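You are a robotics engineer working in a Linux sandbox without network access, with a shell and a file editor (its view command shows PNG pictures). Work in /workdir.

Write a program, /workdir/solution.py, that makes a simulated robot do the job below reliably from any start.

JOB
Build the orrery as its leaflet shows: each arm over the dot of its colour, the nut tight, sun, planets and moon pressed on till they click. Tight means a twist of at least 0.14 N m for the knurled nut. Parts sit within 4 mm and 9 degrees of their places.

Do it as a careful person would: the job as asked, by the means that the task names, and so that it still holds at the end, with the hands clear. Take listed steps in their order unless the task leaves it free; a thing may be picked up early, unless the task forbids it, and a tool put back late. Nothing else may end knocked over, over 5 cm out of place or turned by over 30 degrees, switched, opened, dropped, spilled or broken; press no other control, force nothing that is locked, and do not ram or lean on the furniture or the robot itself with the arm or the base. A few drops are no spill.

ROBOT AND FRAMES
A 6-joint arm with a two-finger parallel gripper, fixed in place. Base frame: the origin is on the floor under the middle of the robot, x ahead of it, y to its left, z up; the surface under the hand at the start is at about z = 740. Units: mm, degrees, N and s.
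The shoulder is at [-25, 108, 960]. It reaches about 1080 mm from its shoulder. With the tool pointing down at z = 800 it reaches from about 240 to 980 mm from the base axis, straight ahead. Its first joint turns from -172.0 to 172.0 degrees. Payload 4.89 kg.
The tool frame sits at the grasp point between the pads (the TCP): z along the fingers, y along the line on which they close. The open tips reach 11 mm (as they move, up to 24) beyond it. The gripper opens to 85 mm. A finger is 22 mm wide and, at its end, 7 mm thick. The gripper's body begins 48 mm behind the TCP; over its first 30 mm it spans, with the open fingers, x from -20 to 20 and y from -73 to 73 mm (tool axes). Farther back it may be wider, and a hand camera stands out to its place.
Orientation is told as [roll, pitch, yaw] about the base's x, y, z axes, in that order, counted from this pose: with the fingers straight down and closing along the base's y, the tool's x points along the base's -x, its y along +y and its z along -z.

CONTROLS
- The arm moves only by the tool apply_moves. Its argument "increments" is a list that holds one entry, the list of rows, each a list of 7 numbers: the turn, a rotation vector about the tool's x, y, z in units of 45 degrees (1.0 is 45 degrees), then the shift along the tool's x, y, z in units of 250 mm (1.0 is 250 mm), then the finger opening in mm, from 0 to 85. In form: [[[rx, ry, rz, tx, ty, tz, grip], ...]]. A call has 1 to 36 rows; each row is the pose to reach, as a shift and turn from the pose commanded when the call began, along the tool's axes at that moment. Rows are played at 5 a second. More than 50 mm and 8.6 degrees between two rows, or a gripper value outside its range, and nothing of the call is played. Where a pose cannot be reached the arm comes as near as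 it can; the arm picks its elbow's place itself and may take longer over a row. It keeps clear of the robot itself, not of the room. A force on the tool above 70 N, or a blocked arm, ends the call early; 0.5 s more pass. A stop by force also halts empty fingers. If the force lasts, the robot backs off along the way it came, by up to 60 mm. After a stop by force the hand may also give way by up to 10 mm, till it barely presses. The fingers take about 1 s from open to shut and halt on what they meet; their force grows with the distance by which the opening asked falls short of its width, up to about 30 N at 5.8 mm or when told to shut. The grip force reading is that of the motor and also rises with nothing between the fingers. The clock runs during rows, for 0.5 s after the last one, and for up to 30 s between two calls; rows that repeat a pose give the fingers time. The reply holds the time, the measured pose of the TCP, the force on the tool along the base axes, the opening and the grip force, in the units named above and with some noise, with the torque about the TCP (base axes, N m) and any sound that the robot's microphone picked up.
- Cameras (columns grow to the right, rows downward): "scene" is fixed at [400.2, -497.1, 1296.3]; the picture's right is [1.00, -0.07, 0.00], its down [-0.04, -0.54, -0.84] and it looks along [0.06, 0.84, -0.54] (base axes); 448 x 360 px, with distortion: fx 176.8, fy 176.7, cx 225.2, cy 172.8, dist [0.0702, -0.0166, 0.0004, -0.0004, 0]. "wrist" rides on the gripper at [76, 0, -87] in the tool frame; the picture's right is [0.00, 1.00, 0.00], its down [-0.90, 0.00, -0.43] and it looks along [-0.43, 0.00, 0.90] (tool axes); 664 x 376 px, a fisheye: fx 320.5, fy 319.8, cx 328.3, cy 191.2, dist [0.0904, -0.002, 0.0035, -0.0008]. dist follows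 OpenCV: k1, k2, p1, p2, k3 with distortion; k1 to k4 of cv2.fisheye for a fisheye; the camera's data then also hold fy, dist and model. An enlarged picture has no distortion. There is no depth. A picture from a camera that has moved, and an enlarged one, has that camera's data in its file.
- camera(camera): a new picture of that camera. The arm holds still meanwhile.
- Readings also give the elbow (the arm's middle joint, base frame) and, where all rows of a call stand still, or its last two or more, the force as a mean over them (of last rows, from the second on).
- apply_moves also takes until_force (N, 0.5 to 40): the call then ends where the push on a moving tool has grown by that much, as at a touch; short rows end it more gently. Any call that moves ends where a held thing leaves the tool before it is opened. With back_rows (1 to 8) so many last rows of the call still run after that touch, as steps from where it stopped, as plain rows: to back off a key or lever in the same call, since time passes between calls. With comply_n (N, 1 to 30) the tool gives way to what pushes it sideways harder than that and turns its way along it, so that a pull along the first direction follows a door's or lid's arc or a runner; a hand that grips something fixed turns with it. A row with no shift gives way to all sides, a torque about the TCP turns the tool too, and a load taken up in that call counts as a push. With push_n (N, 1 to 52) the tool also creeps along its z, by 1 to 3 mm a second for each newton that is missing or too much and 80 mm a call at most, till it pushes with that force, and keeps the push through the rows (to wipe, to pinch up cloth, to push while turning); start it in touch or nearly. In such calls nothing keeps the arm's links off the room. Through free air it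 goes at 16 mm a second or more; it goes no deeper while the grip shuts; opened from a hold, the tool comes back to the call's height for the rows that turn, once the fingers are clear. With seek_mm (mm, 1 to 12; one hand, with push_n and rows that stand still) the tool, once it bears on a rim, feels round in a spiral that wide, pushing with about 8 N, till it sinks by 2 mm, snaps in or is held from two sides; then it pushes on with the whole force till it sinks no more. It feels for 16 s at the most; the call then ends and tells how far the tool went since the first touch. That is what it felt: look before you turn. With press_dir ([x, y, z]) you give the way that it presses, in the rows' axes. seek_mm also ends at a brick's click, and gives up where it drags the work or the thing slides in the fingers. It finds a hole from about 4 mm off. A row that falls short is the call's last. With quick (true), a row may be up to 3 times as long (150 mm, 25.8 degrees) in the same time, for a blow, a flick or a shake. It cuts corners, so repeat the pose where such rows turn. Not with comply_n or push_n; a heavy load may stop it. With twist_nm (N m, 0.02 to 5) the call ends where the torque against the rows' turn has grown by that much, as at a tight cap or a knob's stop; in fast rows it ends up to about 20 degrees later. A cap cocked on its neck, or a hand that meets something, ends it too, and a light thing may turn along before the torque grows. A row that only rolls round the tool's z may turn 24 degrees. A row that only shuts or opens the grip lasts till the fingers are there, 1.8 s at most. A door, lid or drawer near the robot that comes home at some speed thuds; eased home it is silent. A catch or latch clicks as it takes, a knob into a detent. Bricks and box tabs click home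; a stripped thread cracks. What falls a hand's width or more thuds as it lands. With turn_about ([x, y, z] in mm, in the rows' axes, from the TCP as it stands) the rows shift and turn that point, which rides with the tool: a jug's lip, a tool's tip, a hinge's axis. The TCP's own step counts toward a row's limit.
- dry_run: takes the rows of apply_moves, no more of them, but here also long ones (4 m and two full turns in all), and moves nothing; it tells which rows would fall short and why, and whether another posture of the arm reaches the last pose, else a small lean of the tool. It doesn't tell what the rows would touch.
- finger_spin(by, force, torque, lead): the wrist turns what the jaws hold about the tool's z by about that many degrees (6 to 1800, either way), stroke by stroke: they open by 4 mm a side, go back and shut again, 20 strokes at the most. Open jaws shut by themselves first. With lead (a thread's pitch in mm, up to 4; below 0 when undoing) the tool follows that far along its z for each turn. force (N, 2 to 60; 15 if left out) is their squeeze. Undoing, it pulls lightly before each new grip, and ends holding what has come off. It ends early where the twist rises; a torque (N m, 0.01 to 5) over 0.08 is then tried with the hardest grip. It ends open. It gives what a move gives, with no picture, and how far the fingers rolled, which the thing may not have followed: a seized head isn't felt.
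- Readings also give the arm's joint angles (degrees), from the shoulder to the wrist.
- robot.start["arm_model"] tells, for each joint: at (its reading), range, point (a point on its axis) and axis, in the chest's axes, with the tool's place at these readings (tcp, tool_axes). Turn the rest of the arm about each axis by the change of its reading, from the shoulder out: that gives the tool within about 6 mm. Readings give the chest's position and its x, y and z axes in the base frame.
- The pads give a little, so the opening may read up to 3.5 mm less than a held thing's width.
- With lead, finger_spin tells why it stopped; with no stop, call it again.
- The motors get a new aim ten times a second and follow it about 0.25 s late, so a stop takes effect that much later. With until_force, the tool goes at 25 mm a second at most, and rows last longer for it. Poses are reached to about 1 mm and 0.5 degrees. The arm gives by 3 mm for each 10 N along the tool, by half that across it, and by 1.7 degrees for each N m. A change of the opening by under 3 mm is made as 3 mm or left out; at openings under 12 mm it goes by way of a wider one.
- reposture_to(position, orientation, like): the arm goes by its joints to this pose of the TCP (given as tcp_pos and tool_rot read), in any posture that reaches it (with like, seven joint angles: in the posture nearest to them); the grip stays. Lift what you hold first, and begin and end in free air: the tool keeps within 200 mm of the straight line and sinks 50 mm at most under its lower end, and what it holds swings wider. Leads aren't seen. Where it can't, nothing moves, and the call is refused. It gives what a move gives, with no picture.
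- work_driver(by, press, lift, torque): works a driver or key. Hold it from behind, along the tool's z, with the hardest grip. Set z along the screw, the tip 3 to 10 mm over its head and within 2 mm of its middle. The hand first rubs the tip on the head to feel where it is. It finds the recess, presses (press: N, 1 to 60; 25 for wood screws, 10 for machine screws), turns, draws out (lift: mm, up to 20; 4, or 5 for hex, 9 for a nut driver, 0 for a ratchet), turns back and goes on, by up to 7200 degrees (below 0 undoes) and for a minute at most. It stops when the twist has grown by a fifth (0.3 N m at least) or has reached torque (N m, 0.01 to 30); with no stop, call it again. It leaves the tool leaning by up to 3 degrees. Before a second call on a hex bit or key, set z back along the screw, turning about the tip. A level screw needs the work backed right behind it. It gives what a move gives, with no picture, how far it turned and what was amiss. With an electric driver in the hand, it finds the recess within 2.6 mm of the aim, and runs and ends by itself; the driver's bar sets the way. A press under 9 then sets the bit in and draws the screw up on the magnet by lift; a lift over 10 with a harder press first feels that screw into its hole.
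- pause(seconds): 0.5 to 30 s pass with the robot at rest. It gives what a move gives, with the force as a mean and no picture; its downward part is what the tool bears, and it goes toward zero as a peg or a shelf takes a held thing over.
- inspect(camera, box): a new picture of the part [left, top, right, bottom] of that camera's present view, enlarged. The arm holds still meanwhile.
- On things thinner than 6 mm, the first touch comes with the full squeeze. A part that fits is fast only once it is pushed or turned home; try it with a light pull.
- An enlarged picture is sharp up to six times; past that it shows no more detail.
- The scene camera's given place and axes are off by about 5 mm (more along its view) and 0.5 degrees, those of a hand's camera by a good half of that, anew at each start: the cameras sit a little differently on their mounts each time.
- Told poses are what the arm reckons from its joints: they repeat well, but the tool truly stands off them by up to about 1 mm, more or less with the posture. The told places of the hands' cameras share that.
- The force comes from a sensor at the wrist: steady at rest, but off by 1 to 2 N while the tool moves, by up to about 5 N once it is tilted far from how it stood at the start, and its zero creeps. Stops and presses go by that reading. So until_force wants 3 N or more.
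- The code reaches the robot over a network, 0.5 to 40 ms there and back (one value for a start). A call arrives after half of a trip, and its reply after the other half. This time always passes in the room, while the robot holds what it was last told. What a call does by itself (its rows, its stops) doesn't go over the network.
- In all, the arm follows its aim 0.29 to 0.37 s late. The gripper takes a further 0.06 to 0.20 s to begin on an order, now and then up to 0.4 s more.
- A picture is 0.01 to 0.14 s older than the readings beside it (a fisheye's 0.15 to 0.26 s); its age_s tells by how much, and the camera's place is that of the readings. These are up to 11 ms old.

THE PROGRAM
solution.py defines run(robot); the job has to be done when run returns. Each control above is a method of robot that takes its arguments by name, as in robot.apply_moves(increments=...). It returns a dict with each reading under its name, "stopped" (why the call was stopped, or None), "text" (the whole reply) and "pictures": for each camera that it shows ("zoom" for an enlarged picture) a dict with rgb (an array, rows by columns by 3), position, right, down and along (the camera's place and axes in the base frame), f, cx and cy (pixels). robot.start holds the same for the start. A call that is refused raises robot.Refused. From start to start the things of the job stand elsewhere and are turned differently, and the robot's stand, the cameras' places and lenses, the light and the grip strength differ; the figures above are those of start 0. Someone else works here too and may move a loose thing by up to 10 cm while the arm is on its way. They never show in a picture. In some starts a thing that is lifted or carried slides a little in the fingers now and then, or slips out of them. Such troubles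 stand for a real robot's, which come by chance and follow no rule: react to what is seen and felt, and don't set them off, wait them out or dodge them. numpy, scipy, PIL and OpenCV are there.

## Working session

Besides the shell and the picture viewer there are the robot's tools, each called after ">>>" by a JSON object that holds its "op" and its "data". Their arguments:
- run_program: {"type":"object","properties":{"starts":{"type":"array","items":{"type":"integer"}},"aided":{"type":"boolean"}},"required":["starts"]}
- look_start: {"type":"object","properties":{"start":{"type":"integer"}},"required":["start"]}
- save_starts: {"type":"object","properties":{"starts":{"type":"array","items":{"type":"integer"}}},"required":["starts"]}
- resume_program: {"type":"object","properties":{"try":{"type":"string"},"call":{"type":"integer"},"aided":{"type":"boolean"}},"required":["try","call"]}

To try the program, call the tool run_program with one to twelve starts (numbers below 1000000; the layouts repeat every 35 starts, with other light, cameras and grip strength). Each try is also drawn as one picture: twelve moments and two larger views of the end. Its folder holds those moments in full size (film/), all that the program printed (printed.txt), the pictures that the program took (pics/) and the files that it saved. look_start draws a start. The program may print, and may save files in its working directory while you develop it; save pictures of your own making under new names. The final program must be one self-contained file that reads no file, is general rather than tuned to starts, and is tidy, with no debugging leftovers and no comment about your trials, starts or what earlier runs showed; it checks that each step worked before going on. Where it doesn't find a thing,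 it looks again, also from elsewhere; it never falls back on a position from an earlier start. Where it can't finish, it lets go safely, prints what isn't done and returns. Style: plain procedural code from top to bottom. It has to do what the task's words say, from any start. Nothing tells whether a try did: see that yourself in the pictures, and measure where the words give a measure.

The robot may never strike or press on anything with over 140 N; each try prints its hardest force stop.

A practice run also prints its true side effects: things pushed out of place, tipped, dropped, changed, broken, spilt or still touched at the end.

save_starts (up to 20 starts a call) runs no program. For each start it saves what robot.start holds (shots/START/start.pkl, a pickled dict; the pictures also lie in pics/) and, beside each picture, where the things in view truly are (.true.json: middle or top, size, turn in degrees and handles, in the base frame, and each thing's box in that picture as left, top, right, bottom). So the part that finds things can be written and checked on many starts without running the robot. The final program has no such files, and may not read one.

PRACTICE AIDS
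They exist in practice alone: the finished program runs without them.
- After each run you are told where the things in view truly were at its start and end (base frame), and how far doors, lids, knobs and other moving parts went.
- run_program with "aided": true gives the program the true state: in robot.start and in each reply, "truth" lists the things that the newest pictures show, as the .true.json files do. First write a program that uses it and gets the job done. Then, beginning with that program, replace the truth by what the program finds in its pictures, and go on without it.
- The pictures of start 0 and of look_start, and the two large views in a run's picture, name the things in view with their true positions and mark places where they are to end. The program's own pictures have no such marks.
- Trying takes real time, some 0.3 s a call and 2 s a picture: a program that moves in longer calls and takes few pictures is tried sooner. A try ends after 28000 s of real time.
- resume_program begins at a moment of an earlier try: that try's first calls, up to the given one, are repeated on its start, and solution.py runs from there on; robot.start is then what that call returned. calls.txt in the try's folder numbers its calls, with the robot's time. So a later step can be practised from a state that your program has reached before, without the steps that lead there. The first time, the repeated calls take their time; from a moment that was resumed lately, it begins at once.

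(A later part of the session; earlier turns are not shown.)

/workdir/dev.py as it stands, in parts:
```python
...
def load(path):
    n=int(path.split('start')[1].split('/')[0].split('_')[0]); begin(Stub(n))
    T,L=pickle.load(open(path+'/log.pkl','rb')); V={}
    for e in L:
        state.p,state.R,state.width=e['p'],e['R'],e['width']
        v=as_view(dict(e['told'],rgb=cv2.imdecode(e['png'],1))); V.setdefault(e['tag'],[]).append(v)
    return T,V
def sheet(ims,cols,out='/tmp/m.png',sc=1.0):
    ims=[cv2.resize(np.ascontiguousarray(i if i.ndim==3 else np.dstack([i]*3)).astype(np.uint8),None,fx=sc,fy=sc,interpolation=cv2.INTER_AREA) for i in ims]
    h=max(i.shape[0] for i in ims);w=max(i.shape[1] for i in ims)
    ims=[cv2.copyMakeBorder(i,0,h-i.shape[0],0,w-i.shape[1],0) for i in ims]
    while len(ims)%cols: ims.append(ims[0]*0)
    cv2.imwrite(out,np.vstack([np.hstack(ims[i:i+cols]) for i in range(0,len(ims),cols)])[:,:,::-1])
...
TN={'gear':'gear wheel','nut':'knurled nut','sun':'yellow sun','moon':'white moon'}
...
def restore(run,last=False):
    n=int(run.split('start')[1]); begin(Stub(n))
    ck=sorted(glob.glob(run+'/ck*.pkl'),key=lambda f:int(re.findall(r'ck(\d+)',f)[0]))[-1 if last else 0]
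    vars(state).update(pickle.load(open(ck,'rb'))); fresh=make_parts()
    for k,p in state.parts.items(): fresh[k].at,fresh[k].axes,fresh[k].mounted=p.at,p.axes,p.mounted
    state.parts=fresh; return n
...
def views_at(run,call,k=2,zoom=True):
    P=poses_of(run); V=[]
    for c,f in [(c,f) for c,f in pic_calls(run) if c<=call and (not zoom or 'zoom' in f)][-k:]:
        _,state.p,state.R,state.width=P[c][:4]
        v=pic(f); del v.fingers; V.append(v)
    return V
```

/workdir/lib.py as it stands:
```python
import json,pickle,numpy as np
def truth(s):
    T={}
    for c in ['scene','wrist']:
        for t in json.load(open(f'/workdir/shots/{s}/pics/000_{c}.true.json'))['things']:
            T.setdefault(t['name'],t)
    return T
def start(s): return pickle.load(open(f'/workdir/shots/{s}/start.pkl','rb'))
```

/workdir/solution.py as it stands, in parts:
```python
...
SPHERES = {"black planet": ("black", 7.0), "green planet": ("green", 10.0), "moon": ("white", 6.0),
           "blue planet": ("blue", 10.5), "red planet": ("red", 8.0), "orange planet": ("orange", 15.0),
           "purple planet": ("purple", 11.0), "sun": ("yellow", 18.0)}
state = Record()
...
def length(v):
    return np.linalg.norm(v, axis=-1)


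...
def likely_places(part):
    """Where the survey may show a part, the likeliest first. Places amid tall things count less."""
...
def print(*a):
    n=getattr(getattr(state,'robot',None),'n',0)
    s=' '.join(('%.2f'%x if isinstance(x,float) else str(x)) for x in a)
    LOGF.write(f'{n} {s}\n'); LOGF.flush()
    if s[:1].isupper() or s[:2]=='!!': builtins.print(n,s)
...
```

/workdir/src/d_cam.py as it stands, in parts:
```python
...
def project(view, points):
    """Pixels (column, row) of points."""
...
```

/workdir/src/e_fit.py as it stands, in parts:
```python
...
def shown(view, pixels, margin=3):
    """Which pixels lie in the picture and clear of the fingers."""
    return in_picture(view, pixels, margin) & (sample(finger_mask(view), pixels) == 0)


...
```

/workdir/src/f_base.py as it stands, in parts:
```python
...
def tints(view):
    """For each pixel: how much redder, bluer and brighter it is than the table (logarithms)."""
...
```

>>> {"op": "run_program", "data": {"starts": [21,56,91,161,142,145,148,150,155,159,167,170]}}

```text
start 21: the program ran to its end; ended at 78 s after 45 calls; force stops 0; side effects: none; picture: runs/057_start21/film.png
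truly, at the start (base frame, mm): orrery base middle [721.0, 205.0, 812.0], turned -45.0 degrees; gear wheel middle [813.0, 292.0, 745.0], turned -136.0 degrees; purple arm middle [582.0, 315.0, 786.0], turned 38.0 degrees; orange arm middle [492.0, 202.0, 780.0], turned -65.0 degrees; red arm middle [505.0, 484.0, 774.0], turned 83.0 degrees; blue arm middle [620.0, 502.0, 768.0], turned -49.0 degrees; green arm middle [720.0, 365.0, 762.0], turned -44.0 degrees; black arm middle [643.0, 293.0, 756.0], turned -139.0 degrees; purple planet middle [645.0, 41.0, 755.0], turned -36.0 degrees; orange planet middle [827.0, -65.0, 753.0], turned -75.0 degrees; red planet middle [835.0, 342.0, 749.0], turned 157.0 degrees; white moon middle [861.0, 136.0, 746.0], turned -136.0 degrees; green planet middle [746.0, 35.0, 748.0], turned -158.0 degrees; knurled nut middle [747.0, -25.0, 746.0], turned 53.0 degrees; yellow sun middle [889.0, 197.0, 756.0], turned -81.0 degrees; small black knob middle [899.0, -105.0, 750.0], turned -5.0 degrees
truly, at the end (base frame, mm): orrery base middle [721.0, 205.0, 812.0], turned -45.0 degrees; gear wheel middle [813.0, 292.0, 745.0], turned -136.0 degrees; purple arm middle [582.0, 315.0, 786.0], turned 38.0 degrees; orange arm middle [492.0, 202.0, 780.0], turned -65.0 degrees; red arm middle [505.0, 484.0, 774.0], turned 83.0 degrees; blue arm middle [620.0, 502.0, 768.0], turned -49.0 degrees; green arm middle [720.0, 365.0, 762.0], turned -44.0 degrees; black arm middle [643.0, 293.0, 756.0], turned -139.0 degrees; purple planet middle [645.0, 41.0, 755.0], turned -36.0 degrees; orange planet middle [827.0, -65.0, 753.0], turned -75.0 degrees; red planet middle [835.0, 342.0, 749.0], turned 157.0 degrees; blue planet middle [1003.0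, 134.0, 761.0], turned -139.0 degrees; white moon middle [861.0, 136.0, 746.0], turned -136.0 degrees; green planet middle [746.0, 35.0, 748.0], turned -158.0 degrees; black planet middle [956.0, 142.0, 758.0], turned 14.0 degrees; knurled nut middle [747.0, -25.0, 746.0], turned 53.0 degrees

start 56: the program ran to its end; ended at 77 s after 45 calls; force stops 0; side effects: none; picture: runs/057_start56/film.png
truly, at the start (base frame, mm): orrery base middle [721.0, 205.0, 812.0], turned -45.0 degrees; gear wheel middle [813.0, 292.0, 745.0], turned -136.0 degrees; purple arm middle [582.0, 315.0, 786.0], turned 38.0 degrees; orange arm middle [492.0, 202.0, 780.0], turned -65.0 degrees; red arm middle [505.0, 484.0, 774.0], turned 83.0 degrees; blue arm middle [620.0, 502.0, 768.0], turned -49.0 degrees; green arm middle [720.0, 365.0, 762.0], turned -44.0 degrees; black arm middle [643.0, 293.0, 756.0], turned -139.0 degrees; purple planet middle [645.0, 41.0, 755.0], turned -36.0 degrees; orange planet middle [827.0, -65.0, 753.0], turned -75.0 degrees; red planet middle [835.0, 342.0, 749.0], turned 157.0 degrees; blue planet middle [1003.0, 134.0, 761.0], turned -139.0 degrees; white moon middle [861.0, 136.0, 746.0], turned -136.0 degrees; green planet middle [746.0, 35.0, 748.0], turned -158.0 degrees; black planet middle [956.0, 142.0, 758.0], turned 14.0 degrees; knurled nut middle [747.0, -25.0, 746.0], turned 53.0 degrees
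truly, at the end (base frame, mm): orrery base middle [721.0, 205.0, 812.0], turned -45.0 degrees; gear wheel middle [813.0, 292.0, 745.0], turned -136.0 degrees; purple arm middle [582.0, 315.0, 786.0], turned 38.0 degrees; orange arm middle [492.0, 202.0, 780.0], turned -65.0 degrees; red arm middle [505.0, 484.0, 774.0], turned 83.0 degrees; blue arm middle [620.0, 502.0, 768.0], turned -49.0 degrees; green arm middle [720.0, 365.0, 762.0], turned -44.0 degrees; black arm middle [643.0, 293.0, 756.0], turned -139.0 degrees; purple planet middle [645.0, 41.0, 755.0], turned -36.0 degrees; orange planet middle [827.0, -65.0, 753.0], turned -75.0 degrees; red planet middle [835.0, 342.0, 749.0], turned 157.0 degrees; blue planet middle [1003.0, 134.0, 761.0], turned -139.0 degrees; white moon middle [861.0, 136.0, 746.0], turned -136.0 degrees; green planet middle [746.0, 35.0, 748.0], turned -158.0 degrees; black planet middle [956.0, 142.0, 758.0], turned 14.0 degrees; knurled nut middle [747.0, -25.0, 746.0], turned 53.0 degrees

start 91: the program ran to its end; ended at 78 s after 45 calls; force stops 0; side effects: none; picture: runs/057_start91/film.png
truly, at the start (base frame, mm): orrery base middle [721.0, 205.0, 812.0], turned -45.0 degrees; gear wheel middle [813.0, 292.0, 745.0], turned -136.0 degrees; purple arm middle [582.0, 315.0, 786.0], turned 38.0 degrees; orange arm middle [492.0, 202.0, 780.0], turned -65.0 degrees; red arm middle [505.0, 484.0, 774.0], turned 83.0 degrees; blue arm middle [620.0, 501.0, 768.0], turned -49.0 degrees; green arm middle [720.0, 365.0, 762.0], turned -44.0 degrees; black arm middle [643.0, 293.0, 756.0], turned -139.0 degrees; purple planet middle [645.0, 41.0, 755.0], turned -36.0 degrees; orange planet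 middle [827.0, -65.0, 753.0], turned -75.0 degrees; red planet middle [835.0, 342.0, 749.0], turned 157.0 degrees; blue planet middle [1003.0, 134.0, 761.0], turned -139.0 degrees; green planet middle [746.0, 35.0, 748.0], turned -158.0 degrees; black planet middle [956.0, 142.0, 758.0], turned 14.0 degrees; knurled nut middle [747.0, -25.0, 746.0], turned 53.0 degrees; yellow sun middle [889.0, 197.0, 756.0], turned -81.0 degrees
truly, at the end (base frame, mm): orrery base middle [721.0, 205.0, 812.0], turned -45.0 degrees; gear wheel middle [813.0, 292.0, 745.0], turned -136.0 degrees; purple arm middle [582.0, 315.0, 786.0], turned 38.0 degrees; orange arm middle [492.0, 202.0, 780.0], turned -65.0 degrees; red arm middle [505.0, 484.0, 774.0], turned 83.0 degrees; blue arm middle [620.0, 501.0, 768.0], turned -49.0 degrees; green arm middle [720.0, 365.0, 762.0], turned -44.0 degrees; black arm middle [643.0, 293.0, 756.0], turned -139.0 degrees; purple planet middle [645.0, 41.0, 755.0], turned -36.0 degrees; orange planet middle [827.0, -65.0, 753.0], turned -75.0 degrees; red planet middle [835.0, 342.0, 749.0], turned 157.0 degrees; blue planet middle [1003.0, 134.0, 761.0], turned -139.0 degrees; white moon middle [861.0, 135.0, 746.0], turned -136.0 degrees; green planet middle [746.0, 35.0, 748.0], turned -158.0 degrees; black planet middle [956.0, 142.0, 758.0], turned 14.0 degrees; knurled nut middle [747.0, -25.0, 746.0], turned 53.0 degrees

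start 161: the program ran to its end; ended at 77 s after 45 calls; force stops 0; side effects: none; picture: runs/057_start161/film.png
truly, at the start (base frame, mm): orrery base middle [721.0, 205.0, 812.0], turned -45.0 degrees; gear wheel middle [813.0, 292.0, 745.0], turned -136.0 degrees; purple arm middle [582.0, 315.0, 786.0], turned 38.0 degrees; orange arm middle [492.0, 202.0, 780.0], turned -65.0 degrees; red arm middle [505.0, 484.0, 774.0], turned 83.0 degrees; blue arm middle [620.0, 502.0, 768.0], turned -49.0 degrees; green arm middle [720.0, 365.0, 762.0], turned -44.0 degrees; black arm middle [643.0, 293.0, 756.0], turned -139.0 degrees; purple planet middle [645.0, 41.0, 755.0], turned -36.0 degrees; orange planet middle [827.0, -65.0, 753.0], turned -75.0 degrees; red planet middle [835.0, 342.0, 749.0], turned 157.0 degrees; blue planet middle [1003.0, 134.0, 761.0], turned -139.0 degrees; green planet middle [746.0, 35.0, 748.0], turned -158.0 degrees; black planet middle [956.0, 142.0, 758.0], turned 14.0 degrees; knurled nut middle [747.0, -25.0, 746.0], turned 53.0 degrees; yellow sun middle [889.0, 197.0, 756.0], turned -81.0 degrees
truly, at the end (base frame, mm): orrery base middle [721.0, 205.0, 812.0], turned -45.0 degrees; gear wheel middle [813.0, 292.0, 745.0], turned -136.0 degrees; purple arm middle [582.0, 315.0, 786.0], turned 38.0 degrees; orange arm middle [492.0, 202.0, 780.0], turned -65.0 degrees; red arm middle [505.0, 484.0, 774.0], turned 83.0 degrees; blue arm middle [620.0, 502.0, 768.0], turned -49.0 degrees; green arm middle [720.0, 365.0, 762.0], turned -44.0 degrees; black arm middle [643.0, 293.0, 756.0], turned -139.0 degrees; purple planet middle [645.0, 41.0, 755.0], turned -36.0 degrees; orange planet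 middle [827.0, -65.0, 753.0], turned -75.0 degrees; red planet middle [835.0, 342.0, 749.0], turned 157.0 degrees; blue planet middle [1003.0, 134.0, 761.0], turned -139.0 degrees; white moon middle [861.0, 136.0, 746.0], turned -136.0 degrees; green planet middle [746.0, 35.0, 748.0], turned -158.0 degrees; black planet middle [956.0, 142.0, 758.0], turned 14.0 degrees; knurled nut middle [747.0, -25.0, 746.0], turned 53.0 degrees

start 142: the program ran to its end; ended at 77 s after 45 calls; force stops 0; side effects: none; picture: runs/057_start142/film.png
truly, at the start (base frame, mm): orrery base middle [615.0, 311.0, 812.0], turned -45.0 degrees; gear wheel middle [684.0, 187.0, 745.0], turned -33.0 degrees; purple arm middle [540.0, 120.0, 786.0], turned -14.0 degrees; orange arm middle [406.0, 564.0, 780.0], turned 28.0 degrees; red arm middle [370.0, 382.0, 774.0], turned 31.0 degrees; blue arm middle [484.0, 413.0, 768.0], turned -43.0 degrees; green arm middle [580.0, 510.0, 762.0], turned -168.0 degrees; black arm middle [444.0, 212.0, 756.0], turned -173.0 degrees; purple planet middle [948.0, 185.0, 755.0], turned -55.0 degrees; orange planet middle [760.0, 120.0, 765.0], turned -127.0 degrees; red planet middle [737.0, 285.0, 747.0], turned -10.0 degrees; blue planet middle [677.0, 433.0, 749.0], turned 93.0 degrees; green planet middle [817.0, 295.0, 748.0], turned -50.0 degrees; black planet middle [635.0, 25.0, 746.0], turned 166.0 degrees; knurled nut middle [578.0, -50.0, 746.0], turned -119.0 degrees; yellow sun middle [688.0, 180.0, 765.0], turned 127.0 degrees
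truly, at the end (base frame, mm): orrery base middle [615.0, 311.0, 812.0], turned -45.0 degrees; gear wheel middle [684.0, 187.0, 745.0], turned -33.0 degrees; purple arm middle [540.0, 120.0, 786.0], turned -14.0 degrees; orange arm middle [406.0, 564.0, 780.0], turned 28.0 degrees; red arm middle [370.0, 382.0, 774.0], turned 31.0 degrees; blue arm middle [484.0, 413.0, 768.0], turned -43.0 degrees; green arm middle [580.0, 510.0, 762.0], turned -168.0 degrees; black arm middle [444.0, 212.0, 756.0], turned -173.0 degrees; purple planet middle [948.0, 185.0, 755.0], turned -55.0 degrees; orange planet middle [760.0, 120.0, 765.0], turned -127.0 degrees; red planet middle [737.0, 285.0, 747.0], turned -10.0 degrees; blue planet middle [677.0, 433.0, 749.0], turned 93.0 degrees; white moon middle [751.0, 344.0, 746.0], turned -71.0 degrees; green planet middle [817.0, 295.0, 748.0], turned -50.0 degrees; black planet middle [635.0, 25.0, 746.0], turned 166.0 degrees; knurled nut middle [578.0, -50.0, 746.0], turned -119.0 degrees

start 145: the program ran to its end; ended at 79 s after 45 calls; force stops 0; side effects: none; picture: runs/057_start145/film.png
truly, at the start (base frame, mm): orrery base middle [656.0, 392.0, 812.0], turned -48.0 degrees; gear wheel middle [632.0, 93.0, 745.0], turned 168.0 degrees; purple arm middle [546.0, 262.0, 786.0], turned -85.0 degrees; orange arm middle [436.0, 385.0, 780.0], turned 128.0 degrees; red arm middle [417.0, 554.0, 774.0], turned 73.0 degrees; blue arm middle [528.0, 534.0, 768.0], turned 36.0 degrees; green arm middle [614.0, 666.0, 762.0], turned -76.0 degrees; black arm middle [708.0, 570.0, 756.0], turned 130.0 degrees; purple planet middle [713.0, 203.0, 755.0], turned 121.0 degrees; orange planet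 middle [1002.0, 224.0, 753.0], turned 153.0 degrees; red planet middle [797.0, 316.0, 747.0], turned -134.0 degrees; blue planet middle [981.0, 291.0, 749.0], turned 76.0 degrees; green planet middle [911.0, 240.0, 760.0], turned -145.0 degrees; black planet middle [801.0, 381.0, 746.0], turned 70.0 degrees; knurled nut middle [879.0, 397.0, 746.0], turned 76.0 degrees; yellow sun middle [748.0, 481.0, 756.0], turned 176.0 degrees
truly, at the end (base frame, mm): orrery base middle [656.0, 392.0, 812.0], turned -48.0 degrees; gear wheel middle [632.0, 93.0, 745.0], turned 168.0 degrees; purple arm middle [546.0, 262.0, 786.0], turned -85.0 degrees; orange arm middle [436.0, 385.0, 780.0], turned 128.0 degrees; red arm middle [417.0, 554.0, 774.0], turned 73.0 degrees; blue arm middle [528.0, 534.0, 768.0], turned 36.0 degrees; green arm middle [614.0, 666.0, 762.0], turned -76.0 degrees; black arm middle [708.0, 570.0, 756.0], turned 130.0 degrees; purple planet middle [713.0, 203.0, 755.0], turned 121.0 degrees; red planet middle [797.0, 316.0, 747.0], turned -134.0 degrees; blue planet middle [981.0, 291.0, 749.0], turned 76.0 degrees; white moon middle [870.0, 146.0, 746.0], turned -37.0 degrees; black planet middle [801.0, 381.0, 746.0], turned 70.0 degrees; knurled nut middle [879.0, 397.0, 746.0], turned 76.0 degrees; yellow sun middle [748.0, 481.0, 756.0], turned 176.0 degrees

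start 148: the program ran to its end; ended at 79 s after 45 calls; force stops 0; side effects: none; picture: runs/057_start148/film.png
truly, at the start (base frame, mm): orrery base middle [706.0, 74.0, 812.0], turned -86.0 degrees; gear wheel middle [562.0, -94.0, 745.0], turned -105.0 degrees; purple arm middle [496.0, 195.0, 786.0], turned 95.0 degrees; orange arm middle [748.0, 379.0, 780.0], turned 2.0 degrees; red arm middle [701.0, 439.0, 774.0], turned -6.0 degrees; blue arm middle [782.0, 312.0, 768.0], turned 17.0 degrees; green arm middle [734.0, 206.0, 762.0], turned -25.0 degrees; black arm middle [552.0, 6.0, 756.0], turned -176.0 degrees; purple planet middle [611.0, -72.0, 755.0], turned -177.0 degrees; orange planet middle [718.0, -154.0, 765.0], turned 26.0 degrees; red planet middle [765.0, -83.0, 747.0], turned 75.0 degrees; blue planet middle [569.0, -225.0, 749.0], turned 166.0 degrees; knurled nut middle [782.0, -45.0, 746.0], turned 20.0 degrees; yellow sun middle [891.0, -168.0, 755.0], turned 162.0 degrees; green candle middle [520.0, 500.0, 795.0], turned -90.0 degrees; green candle middle [460.0, 500.0, 795.0], turned -90.0 degrees
truly, at the end (base frame, mm): orrery base middle [706.0, 74.0, 812.0], turned -86.0 degrees; gear wheel middle [562.0, -94.0, 745.0], turned -105.0 degrees; purple arm middle [496.0, 195.0, 786.0], turned 95.0 degrees; orange arm middle [748.0, 379.0, 780.0], turned 2.0 degrees; red arm middle [701.0, 439.0, 774.0], turned -6.0 degrees; blue arm middle [782.0, 312.0, 768.0], turned 17.0 degrees; green arm middle [734.0, 206.0, 762.0], turned -25.0 degrees; black arm middle [552.0, 6.0, 756.0], turned -176.0 degrees; purple planet middle [611.0, -72.0, 755.0], turned -177.0 degrees; orange planet middle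 [718.0, -154.0, 765.0], turned 26.0 degrees; red planet middle [765.0, -83.0, 747.0], turned 75.0 degrees; blue planet middle [569.0, -225.0, 749.0], turned 166.0 degrees; green planet middle [896.0, -10.0, 748.0], turned -146.0 degrees; black planet middle [828.0, -27.0, 746.0], turned 86.0 degrees; knurled nut middle [782.0, -45.0, 746.0], turned 20.0 degrees; yellow sun middle [891.0, -168.0, 755.0], turned 162.0 degrees

start 150: the program ran to its end; ended at 79 s after 45 calls; force stops 0; side effects: none; picture: runs/057_start150/film.png
truly, at the start (base frame, mm): orrery base middle [696.0, 334.0, 812.0], turned -51.0 degrees; gear wheel middle [628.0, 68.0, 745.0], turned 108.0 degrees; purple arm middle [689.0, 522.0, 786.0], turned -150.0 degrees; orange arm middle [451.0, 460.0, 780.0], turned 31.0 degrees; red arm middle [372.0, 308.0, 774.0], turned -131.0 degrees; blue arm middle [505.0, 393.0, 768.0], turned 65.0 degrees; green arm middle [605.0, 580.0, 762.0], turned -32.0 degrees; black arm middle [817.0, 399.0, 756.0], turned -66.0 degrees; purple planet middle [848.0, 284.0, 755.0], turned -8.0 degrees; orange planet middle [790.0, 248.0, 753.0], turned 49.0 degrees; red planet middle [884.0, 90.0, 747.0], turned -92.0 degrees; blue planet middle [554.0, 189.0, 749.0], turned -100.0 degrees; white moon middle [586.0, 71.0, 751.0], turned 97.0 degrees; green planet middle [623.0, 190.0, 748.0], turned -87.0 degrees; black planet middle [1002.0, 183.0, 746.0], turned -72.0 degrees; knurled nut middle [542.0, 221.0, 746.0], turned -5.0 degrees
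truly, at the end (base frame, mm): orrery base middle [696.0, 334.0, 812.0], turned -51.0 degrees; gear wheel middle [628.0, 68.0, 745.0], turned 108.0 degrees; purple arm middle [689.0, 522.0, 786.0], turned -150.0 degrees; orange arm middle [451.0, 460.0, 780.0], turned 31.0 degrees; red arm middle [372.0, 308.0, 774.0], turned -131.0 degrees; blue arm middle [505.0, 393.0, 768.0], turned 65.0 degrees; green arm middle [605.0, 580.0, 762.0], turned -32.0 degrees; black arm middle [817.0, 399.0, 756.0], turned -66.0 degrees; purple planet middle [848.0, 284.0, 755.0], turned -8.0 degrees; orange planet middle [790.0, 248.0, 753.0], turned 49.0 degrees; blue planet middle [554.0, 189.0, 749.0], turned -100.0 degrees; white moon middle [586.0, 71.0, 751.0], turned 97.0 degrees; green planet middle [623.0, 190.0, 748.0], turned -87.0 degrees; black planet middle [1002.0, 183.0, 746.0], turned -72.0 degrees; knurled nut middle [542.0, 221.0, 746.0], turned -5.0 degrees; yellow sun middle [788.0, 87.0, 768.0], turned 146.0 degrees

start 155: the program ran to its end; ended at 77 s after 45 calls; force stops 0; side effects: none; picture: runs/057_start155/film.png
truly, at the start (base frame, mm): orrery base middle [764.0, 231.0, 812.0], turned -47.0 degrees; gear wheel middle [643.0, -107.0, 745.0], turned -142.0 degrees; purple arm middle [601.0, 285.0, 786.0], turned 51.0 degrees; orange arm middle [524.0, 429.0, 780.0], turned 35.0 degrees; red arm middle [504.0, 207.0, 774.0], turned -57.0 degrees; blue arm middle [537.0, 339.0, 768.0], turned 30.0 degrees; green arm middle [676.0, 425.0, 762.0], turned 149.0 degrees; black arm middle [572.0, 75.0, 756.0], turned 129.0 degrees; purple planet middle [799.0, 86.0, 755.0], turned -67.0 degrees; orange planet middle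 [962.0, 177.0, 753.0], turned 26.0 degrees; red planet middle [920.0, 254.0, 747.0], turned 156.0 degrees; green planet middle [881.0, 144.0, 748.0], turned -92.0 degrees; yellow sun middle [813.0, -68.0, 756.0], turned 82.0 degrees; green candle middle [339.0, 410.0, 795.0], turned -45.0 degrees; green candle middle [297.0, 368.0, 795.0], turned -45.0 degrees; green candle middle [382.0, 453.0, 795.0], turned -45.0 degrees
truly, at the end (base frame, mm): orrery base middle [764.0, 231.0, 812.0], turned -47.0 degrees; gear wheel middle [643.0, -107.0, 745.0], turned -142.0 degrees; purple arm middle [601.0, 285.0, 786.0], turned 51.0 degrees; orange arm middle [524.0, 429.0, 780.0], turned 35.0 degrees; red arm middle [504.0, 207.0, 774.0], turned -57.0 degrees; blue arm middle [537.0, 339.0, 768.0], turned 30.0 degrees; green arm middle [676.0, 425.0, 762.0], turned 149.0 degrees; black arm middle [572.0, 75.0, 756.0], turned 129.0 degrees; purple planet middle [799.0, 86.0, 755.0], turned -67.0 degrees; orange planet middle [962.0, 177.0, 753.0], turned 26.0 degrees; red planet middle [920.0, 254.0, 747.0], turned 156.0 degrees; blue planet middle [766.0, 20.0, 749.0], turned -62.0 degrees; white moon middle [1031.0, 139.0, 746.0], turned 3.0 degrees; green planet middle [881.0, 144.0, 748.0], turned -92.0 degrees; knurled nut middle [683.0, 146.0, 746.0], turned -105.0 degrees; yellow sun middle [813.0, -68.0, 756.0], turned 82.0 degrees

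start 159: the program ran to its end; ended at 82 s after 49 calls; force stops 0; side effects: none; picture: runs/057_start159/film.png
truly, at the start (base frame, mm): orrery base middle [699.0, 282.0, 812.0], turned -45.0 degrees; gear wheel middle [795.0, 408.0, 745.0], turned 8.0 degrees; purple arm middle [588.0, 395.0, 786.0], turned 45.0 degrees; orange arm middle [457.0, 428.0, 780.0], turned 56.0 degrees; red arm middle [663.0, 572.0, 774.0], turned 76.0 degrees; blue arm middle [559.0, 436.0, 768.0], turned 41.0 degrees; green arm middle [579.0, 227.0, 762.0], turned -28.0 degrees; black arm middle [750.0, 474.0, 756.0], turned -141.0 degrees; purple planet middle [860.0, 226.0, 755.0], turned -159.0 degrees; orange planet middle [1000.0, 249.0, 753.0], turned -56.0 degrees; red planet middle [833.0, 397.0, 747.0], turned 24.0 degrees; blue planet middle [796.0, -11.0, 749.0], turned -36.0 degrees; green planet middle [696.0, 93.0, 748.0], turned 56.0 degrees; black planet middle [905.0, 55.0, 752.0], turned -135.0 degrees; knurled nut middle [649.0, 82.0, 746.0], turned -137.0 degrees; yellow sun middle [985.0, 81.0, 756.0], turned -68.0 degrees
truly, at the end (base frame, mm): orrery base middle [699.0, 282.0, 812.0], turned -45.0 degrees; gear wheel middle [795.0, 408.0, 745.0], turned 8.0 degrees; purple arm middle [588.0, 395.0, 786.0], turned 45.0 degrees; orange arm middle [457.0, 428.0, 780.0], turned 56.0 degrees; red arm middle [663.0, 572.0, 774.0], turned 76.0 degrees; blue arm middle [559.0, 436.0, 768.0], turned 41.0 degrees; green arm middle [579.0, 227.0, 762.0], turned -28.0 degrees; black arm middle [750.0, 474.0, 756.0], turned -141.0 degrees; purple planet middle [860.0, 226.0, 755.0], turned -159.0 degrees; orange planet middle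 [1000.0, 249.0, 753.0], turned -56.0 degrees; red planet middle [833.0, 397.0, 747.0], turned 24.0 degrees; blue planet middle [796.0, -11.0, 749.0], turned -36.0 degrees; white moon middle [872.0, 292.0, 746.0], turned 154.0 degrees; green planet middle [696.0, 93.0, 748.0], turned 56.0 degrees; knurled nut middle [649.0, 82.0, 746.0], turned -137.0 degrees; yellow sun middle [985.0, 81.0, 756.0], turned -68.0 degrees

start 167: the program ran to its end; ended at 80 s after 45 calls; force stops 0; side effects: none; picture: runs/057_start167/film.png
truly, at the start (base frame, mm): orrery base middle [687.0, 324.0, 812.0], turned -39.0 degrees; gear wheel middle [992.0, 117.0, 745.0], turned 30.0 degrees; purple arm middle [424.0, 248.0, 786.0], turned -64.0 degrees; orange arm middle [477.0, 509.0, 780.0], turned 36.0 degrees; red arm middle [457.0, 616.0, 774.0], turned 8.0 degrees; blue arm middle [479.0, 431.0, 768.0], turned 45.0 degrees; green arm middle [745.0, 490.0, 762.0], turned -39.0 degrees; black arm middle [600.0, 474.0, 756.0], turned 112.0 degrees; purple planet middle [728.0, 98.0, 755.0], turned 7.0 degrees; orange planet middle [762.0, 36.0, 752.0], turned 101.0 degrees; blue planet middle [633.0, 201.0, 749.0], turned 177.0 degrees; white moon middle [489.0, 283.0, 746.0], turned 112.0 degrees; green planet middle [872.0, 274.0, 748.0], turned -142.0 degrees; knurled nut middle [825.0, 398.0, 746.0], turned 98.0 degrees; yellow sun middle [742.0, 232.0, 756.0], turned -134.0 degrees; green candle middle [304.0, 516.0, 795.0], turned -45.0 degrees
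truly, at the end (base frame, mm): orrery base middle [687.0, 324.0, 812.0], turned -39.0 degrees; gear wheel middle [992.0, 117.0, 745.0], turned 30.0 degrees; purple arm middle [424.0, 248.0, 786.0], turned -64.0 degrees; orange arm middle [477.0, 509.0, 780.0], turned 36.0 degrees; red arm middle [457.0, 616.0, 774.0], turned 8.0 degrees; blue arm middle [479.0, 431.0, 768.0], turned 45.0 degrees; green arm middle [745.0, 490.0, 762.0], turned -39.0 degrees; black arm middle [600.0, 474.0, 756.0], turned 112.0 degrees; purple planet middle [728.0, 98.0, 755.0], turned 7.0 degrees; orange planet middle [762.0, 36.0, 752.0], turned 101.0 degrees; red planet middle [823.0, 195.0, 759.0], turned -17.0 degrees; blue planet middle [633.0, 201.0, 749.0], turned 177.0 degrees; white moon middle [489.0, 283.0, 746.0], turned 112.0 degrees; green planet middle [872.0, 274.0, 748.0], turned -142.0 degrees; knurled nut middle [825.0, 398.0, 746.0], turned 98.0 degrees; yellow sun middle [742.0, 232.0, 756.0], turned -134.0 degrees

start 170: the program ran to its end; ended at 78 s after 45 calls; force stops 0; side effects: none; picture: runs/057_start170/film.png
truly, at the start (base frame, mm): orrery base middle [712.0, 418.0, 812.0], turned -42.0 degrees; gear wheel middle [701.0, 77.0, 745.0], turned -166.0 degrees; purple arm middle [519.0, 517.0, 786.0], turned 46.0 degrees; orange arm middle [396.0, 486.0, 780.0], turned -128.0 degrees; red arm middle [556.0, 347.0, 774.0], turned -52.0 degrees; blue arm middle [594.0, 676.0, 768.0], turned -126.0 degrees; green arm middle [700.0, 607.0, 762.0], turned 11.0 degrees; black arm middle [578.0, 216.0, 756.0], turned -51.0 degrees; purple planet middle [772.0, 293.0, 755.0], turned 100.0 degrees; orange planet middle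 [860.0, 481.0, 753.0], turned -73.0 degrees; blue planet middle [882.0, 235.0, 761.0], turned 138.0 degrees; green planet middle [833.0, 102.0, 748.0], turned -137.0 degrees; black planet middle [906.0, 375.0, 746.0], turned -120.0 degrees; knurled nut middle [847.0, 369.0, 746.0], turned 124.0 degrees; green candle middle [219.0, 502.0, 795.0], turned -45.0 degrees; green candle middle [262.0, 545.0, 795.0], turned -45.0 degrees
truly, at the end (base frame, mm): orrery base middle [712.0, 418.0, 812.0], turned -42.0 degrees; gear wheel middle [701.0, 77.0, 745.0], turned -166.0 degrees; purple arm middle [519.0, 517.0, 786.0], turned 46.0 degrees; orange arm middle [396.0, 486.0, 780.0], turned -128.0 degrees; red arm middle [556.0, 347.0, 774.0], turned -52.0 degrees; blue arm middle [594.0, 676.0, 768.0], turned -126.0 degrees; green arm middle [700.0, 607.0, 762.0], turned 11.0 degrees; black arm middle [578.0, 216.0, 756.0], turned -51.0 degrees; purple planet middle [772.0, 293.0, 755.0], turned 100.0 degrees; orange planet middle [860.0, 481.0, 753.0], turned -73.0 degrees; white moon middle [582.0, 146.0, 746.0], turned -92.0 degrees; green planet middle [833.0, 102.0, 748.0], turned -137.0 degrees; black planet middle [906.0, 375.0, 746.0], turned -120.0 degrees; knurled nut middle [847.0, 369.0, 746.0], turned 124.0 degrees
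```

```bash
cd /workdir && cp /tmp/final_055.py solution.py && cat > t_rank.py <<'E'
import dev; from dev import *
EXTRA={21:{'black planet':(956,142),'blue planet':(1003,134)},2:{'black planet':(635,25),'white moon':(751,344)},5:{'black planet':(801,381),'white moon':(870,146)},
 8:{'black planet':(828,-27),'green planet':(896,-10)},10:{'black planet':(1002,183)},15:{'white moon':(1031,139),'blue planet':(766,20)},19:{'black planet':(905,55),'white moon':(872,292)},
 27:{'white moon':(489,283),'red planet':(823,195)},30:{'black planet':(906,375),'white moon':(582,146)}}
def truth(n):
    T={}
    for f in glob.glob(f'shots/{n%35}/pics/*.true.json'):
        for t in json.load(open(f))['things']: T[t['name']]=t['centre'][:2]
    T.update(EXTRA.get(n%35,{})); return T
def setup(run):
    n=restore(run); state.flight,state.barred=[],[]
    ck=min(int(re.findall(r'ck(\d+)',f)[0]) for f in glob.glob(run+'/ck*.pkl'))
    state.survey=views_at(run,ck,10); return n,ck
RUNS=sorted(glob.glob('runs/05[67]_*'))
if __name__=='__main__':
  for run in RUNS:
    n,_=setup(run); T=truth(n)
    for name in sys.argv[1:] or SPHERES:
        part=state.parts[name]; t=T.get(TN.get(name,name)); L=likely_places(part)
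        print(n,name[:6],' '.join(('*' if t is not None and length(s.at[:2]-t)<15 else '')+'%.2f(%d)'%(s.score,length(s.at[:2]-state.base[:2])) for s in L[:7]), '?' if t is None else '')
E
time python3 t_rank.py 'black planet' moon
```

```text
126 black  0.44(473) 0.41(532) 0.41(523) 0.38(484) 0.33(577) 0.30(509) 0.28(407) 
126 moon *0.83(151) 0.61(512) 0.51(285) 0.46(251) 0.42(252) 0.42(654) 0.40(364) 
132 black  0.39(284) 0.33(483) 0.30(478) 0.30(405) 0.29(521) 0.28(578) 0.27(577) ?
132 moon *0.77(195) 0.39(642) 0.39(545) 0.38(482) 0.37(202) 0.37(643) 0.37(208) 
142 black  *0.43(280) 0.34(443) 0.31(473) 0.28(578) 0.28(578) 0.26(510) 0.25(491) 
142 moon *0.85(135) 0.43(652) 0.39(185) 0.38(543) 0.37(488) 0.37(714) 0.36(639) 
145 black  *0.45(150) 0.39(500) 0.32(523) 0.32(640) 0.29(560) 0.29(551) 0.28(550) 
145 moon *0.74(324) 0.46(193) 0.45(612) 0.45(784) 0.45(646) 0.45(239) 0.43(388) 
148 black  *0.51(163) 0.42(427) 0.40(442) 0.38(446) 0.36(542) 0.35(445) 0.35(344) 
148 moon 0.79(267) 0.50(613) 0.44(225) 0.44(560) 0.43(319) 0.42(577) 0.42(587) ?
150 black  *0.62(340) 0.40(488) 0.33(544) 0.32(529) 0.31(494) 0.27(431) 0.27(578) 
150 moon *0.84(285) 0.50(605) 0.41(209) 0.40(212) 0.39(546) 0.39(198) 0.39(213) 
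155 black  0.52(370) 0.44(517) 0.41(474) 0.35(582) 0.34(572) 0.31(502) 0.30(625) ?
155 moon *0.77(286) 0.54(498) 0.46(296) 0.41(704) 0.41(573) 0.40(368) 0.40(560) 
159 black  *0.48(302) 0.43(541) 0.43(552) 0.42(491) 0.36(594) 0.32(561) 0.30(624) 
159 moon *0.79(176) 0.59(535) 0.57(527) 0.46(239) 0.44(635) 0.43(226) 0.43(529) 
161 black  0.39(472) 0.39(575) 0.36(530) 0.36(522) 0.34(514) 0.33(482) 0.33(595) 
161 moon *0.81(151) 0.53(506) 0.43(284) 0.43(652) 0.41(645) 0.40(364) 0.40(269) 
167 black  0.42(483) 0.39(284) 0.35(550) 0.33(539) 0.31(578) 0.29(523) 0.28(84) ?
167 moon *0.75(195) 0.41(201) 0.40(366) 0.40(482) 0.38(543) 0.37(208) 0.36(642) 
170 black  *0.41(194) 0.38(490) 0.30(569) 0.29(678) 0.28(542) 0.28(486) 0.27(571) 
170 moon *0.76(303) 0.44(670) 0.44(178) 0.41(651) 0.41(648) 0.40(383) 0.37(264) 
21 black  0.38(473) 0.37(527) 0.36(510) 0.36(570) 0.36(485) 0.32(615) 0.32(626) 
21 moon *0.82(151) 0.52(507) 0.46(284) 0.43(269) 0.43(652) 0.42(641) 0.41(542) 
56 black  0.43(473) 0.39(532) 0.39(521) 0.38(582) 0.34(509) 0.34(595) 0.33(606) 
56 moon *0.80(151) 0.53(506) 0.53(515) 0.42(654) 0.42(284) 0.40(269) 0.40(693) 
91 black  0.42(472) 0.40(568) 0.39(579) 0.36(529) 0.36(485) 0.36(520) 0.34(592) 
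91 moon *0.79(151) 0.52(509) 0.44(282) 0.42(654) 0.39(358) 0.38(551) 0.37(540) 
real	0m36.555s
user	0m32.352s
sys	0m3.811s
```

```bash
cd /workdir && cat > t_b2.py <<'E'
from t_rank import *
ims=[]
for run,pts in [('runs/057_start21',[(957,137,758)]),('runs/057_start142',[]),('runs/057_start170',[]),('runs/057_start159',[]),('runs/057_start167',[]),('runs/057_start148',[])]:
    n,_=setup(run); part=state.parts['black planet']
    pts=[np.array(p,float) for p in pts]+[s.at for s in likely_places(part)]
    for at in pts[:4]:
        row=[];txt=[]
        for v in state.survey:
            u=project(v,at[None])
            if shown(v,u)[0]:
                u=u[0]; sc=v.focal[0]/length(v.eye-at); w=int(50*sc)
                row.append(cv2.resize(cv2.getRectSubPix(v.rgb,(w,w),(float(u[0]),float(u[1]))),(120,120),interpolation=cv2.INTER_NEAREST))
                t=cv2.getRectSubPix(tints(v).astype(np.float32),(int(9*sc),)*2,(float(u[0]),float(u[1]))).reshape(-1,3)
                txt.append('%.1fpx b%.2f/%.2f/%.2f c(%.2f %.2f)'%(sc,*np.percentile(t[:,2],[10,50,90]),*np.median(t[:,:2],0)))
        idx=np.linspace(0,len(row)-1,3).round().astype(int)
        print(n,at,' | '.join(txt[i] for i in idx))
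        ims+=[row[i] for i in idx]
sheet(ims,12)
E
python3 t_b2.py
```

```text
21 [957. 137. 758.] 0.8px b-0.99/-0.39/0.03 c(-0.05 0.08) | 1.1px b-1.00/-0.64/0.09 c(-0.04 0.12) | 1.1px b-0.98/-0.66/0.02 c(-0.04 0.11)
21 [ 981.31 -191.13  757.3 ] 1.1px b-1.34/-0.98/-0.31 c(0.00 0.08) | 1.1px b-1.34/-0.98/-0.31 c(0.00 0.08) | 1.0px b-1.42/-1.23/-0.71 c(-0.01 0.05)
21 [1107.31 -155.13  757.3 ] 1.0px b-0.74/-0.61/-0.31 c(-0.06 0.07) | 1.0px b-0.74/-0.61/-0.31 c(-0.06 0.07) | 1.0px b-0.74/-0.61/-0.31 c(-0.06 0.07)
21 [1071.31 -167.13  769.3 ] 1.1px b-0.82/-0.60/-0.43 c(-0.01 0.04) | 1.1px b-0.82/-0.60/-0.43 c(-0.01 0.04) | 1.0px b-0.75/-0.71/-0.65 c(-0.01 0.02)
142 [635.75  31.19 746.3 ] 1.0px b-1.19/-0.62/-0.10 c(-0.11 0.17) | 1.0px b-1.15/-0.50/-0.06 c(-0.07 0.16) | 1.0px b-0.96/-0.52/-0.00 c(-0.05 0.13)
142 [371.75 -58.81 757.3 ] 1.1px b0.06/0.08/0.11 c(0.03 -0.12) | 1.1px b0.06/0.08/0.11 c(0.03 -0.12) | 1.1px b-1.64/-0.73/-0.59 c(-0.09 0.10)
142 [877.75 -82.81 757.3 ] 0.9px b-1.29/-0.94/-0.66 c(-0.07 0.12) | 1.2px b-1.20/-0.57/0.18 c(0.01 0.08) | 1.0px b-1.55/-1.33/-0.86 c(-0.03 0.06)
142 [635.75 889.19 746.3 ] 1.0px b-0.96/-0.88/-0.75 c(-0.18 0.23) | 1.0px b-0.96/-0.88/-0.75 c(-0.18 0.23) | 1.0px b-0.96/-0.88/-0.75 c(-0.18 0.23)
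170 [902.43 378.33 746.3 ] 0.8px b-0.87/-0.21/0.09 c(-0.13 0.17) | 1.1px b-1.25/-0.75/0.06 c(-0.07 0.16) | 1.1px b-1.17/-0.71/0.07 c(-0.09 0.16)
170 [948.43 -11.67 746.3 ] 0.8px b-1.59/-1.50/-1.18 c(-0.01 0.10) | 1.1px b-1.17/-0.69/-0.29 c(-0.01 0.10) | 1.0px b-1.61/-1.50/-0.58 c(0.01 0.09)
170 [154.43 532.33 746.3 ] 1.1px b-0.80/-0.67/-0.49 c(0.03 -0.01) | 1.1px b-0.80/-0.67/-0.49 c(0.03 -0.01) | 1.0px b-1.04/-0.83/-0.54 c(0.01 0.02)
170 [1064.43 -161.67  746.3 ] 1.0px b-0.64/-0.51/-0.43 c(0.03 0.01) | 1.0px b-0.64/-0.51/-0.43 c(0.03 0.01) | 1.0px b-0.64/-0.51/-0.43 c(0.03 0.01)
159 [902.97  58.3  757.3 ] 0.8px b-1.01/-0.46/-0.05 c(-0.07 0.14) | 1.1px b-1.11/-0.71/-0.13 c(-0.06 0.13) | 1.0px b-0.95/-0.61/0.08 c(-0.08 0.14)
159 [1094.97  -87.7   769.3 ] 1.0px b-0.92/-0.74/0.13 c(-0.08 0.08) | 1.0px b-0.92/-0.74/0.13 c(-0.08 0.08) | 1.0px b-0.92/-0.74/0.13 c(-0.08 0.08)
159 [1108.97  -87.7   746.3 ] 1.0px b-0.91/-0.74/-0.53 c(-0.07 0.08) | 1.0px b-0.91/-0.74/-0.53 c(-0.07 0.08) | 1.0px b-0.91/-0.74/-0.53 c(-0.07 0.08)
159 [ 980.97 -119.7   757.3 ] 1.1px b-1.27/-1.01/-0.28 c(-0.02 0.09) | 1.1px b-1.27/-1.01/-0.28 c(-0.02 0.09) | 1.0px b-1.49/-1.26/-0.82 c(-0.02 0.08)
167 [945.99 -84.52 746.3 ] 0.8px b-1.55/-1.47/-0.81 c(-0.02 0.10) | 1.1px b-1.07/-0.63/-0.11 c(-0.05 0.10) | 1.0px b-1.50/-1.40/-0.86 c(-0.03 0.08)
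167 [933.99 183.48 757.3 ] 0.8px b-1.07/-0.65/0.03 c(-0.06 0.12) | 1.1px b-1.26/-0.78/-0.00 c(-0.06 0.14) | 1.0px b-0.90/-0.60/0.05 c(-0.09 0.15)
167 [135.99 291.48 769.3 ] 1.1px b-1.28/-0.97/-0.85 c(-0.15 0.13) | 1.1px b-1.28/-0.97/-0.85 c(-0.15 0.13) | 1.1px b-1.28/-0.97/-0.85 c(-0.15 0.13)
167 [1045.99  -78.52  746.3 ] 1.0px b-0.77/-0.58/-0.50 c(0.00 0.05) | 1.0px b-0.77/-0.58/-0.50 c(0.00 0.05) | 0.9px b-1.08/-0.89/-0.81 c(-0.03 0.04)
148 [834.32 -28.34 746.3 ] 0.9px b-1.06/-0.53/0.05 c(-0.08 0.13) | 1.1px b-1.23/-0.90/-0.26 c(-0.06 0.13) | 1.1px b-1.04/-0.82/-0.11 c(-0.07 0.13)
148 [1112.32  207.66  769.3 ] 1.0px b-0.91/-0.79/-0.72 c(-0.24 0.26) | 1.0px b-0.91/-0.79/-0.72 c(-0.24 0.26) | 1.0px b-0.91/-0.79/-0.72 c(-0.24 0.26)
148 [1126.32  213.66  746.3 ] 1.0px b-0.88/-0.77/-0.71 c(-0.25 0.26) | 1.0px b-0.88/-0.77/-0.71 c(-0.25 0.26) | 1.0px b-0.88/-0.77/-0.71 c(-0.25 0.26)
148 [ 324.32 -158.34  769.3 ] 1.1px b-0.16/-0.04/-0.00 c(0.03 -0.10) | 1.1px b-0.16/-0.04/-0.00 c(0.03 -0.10) | 1.1px b-1.03/-0.63/-0.55 c(-0.10 0.12)
```

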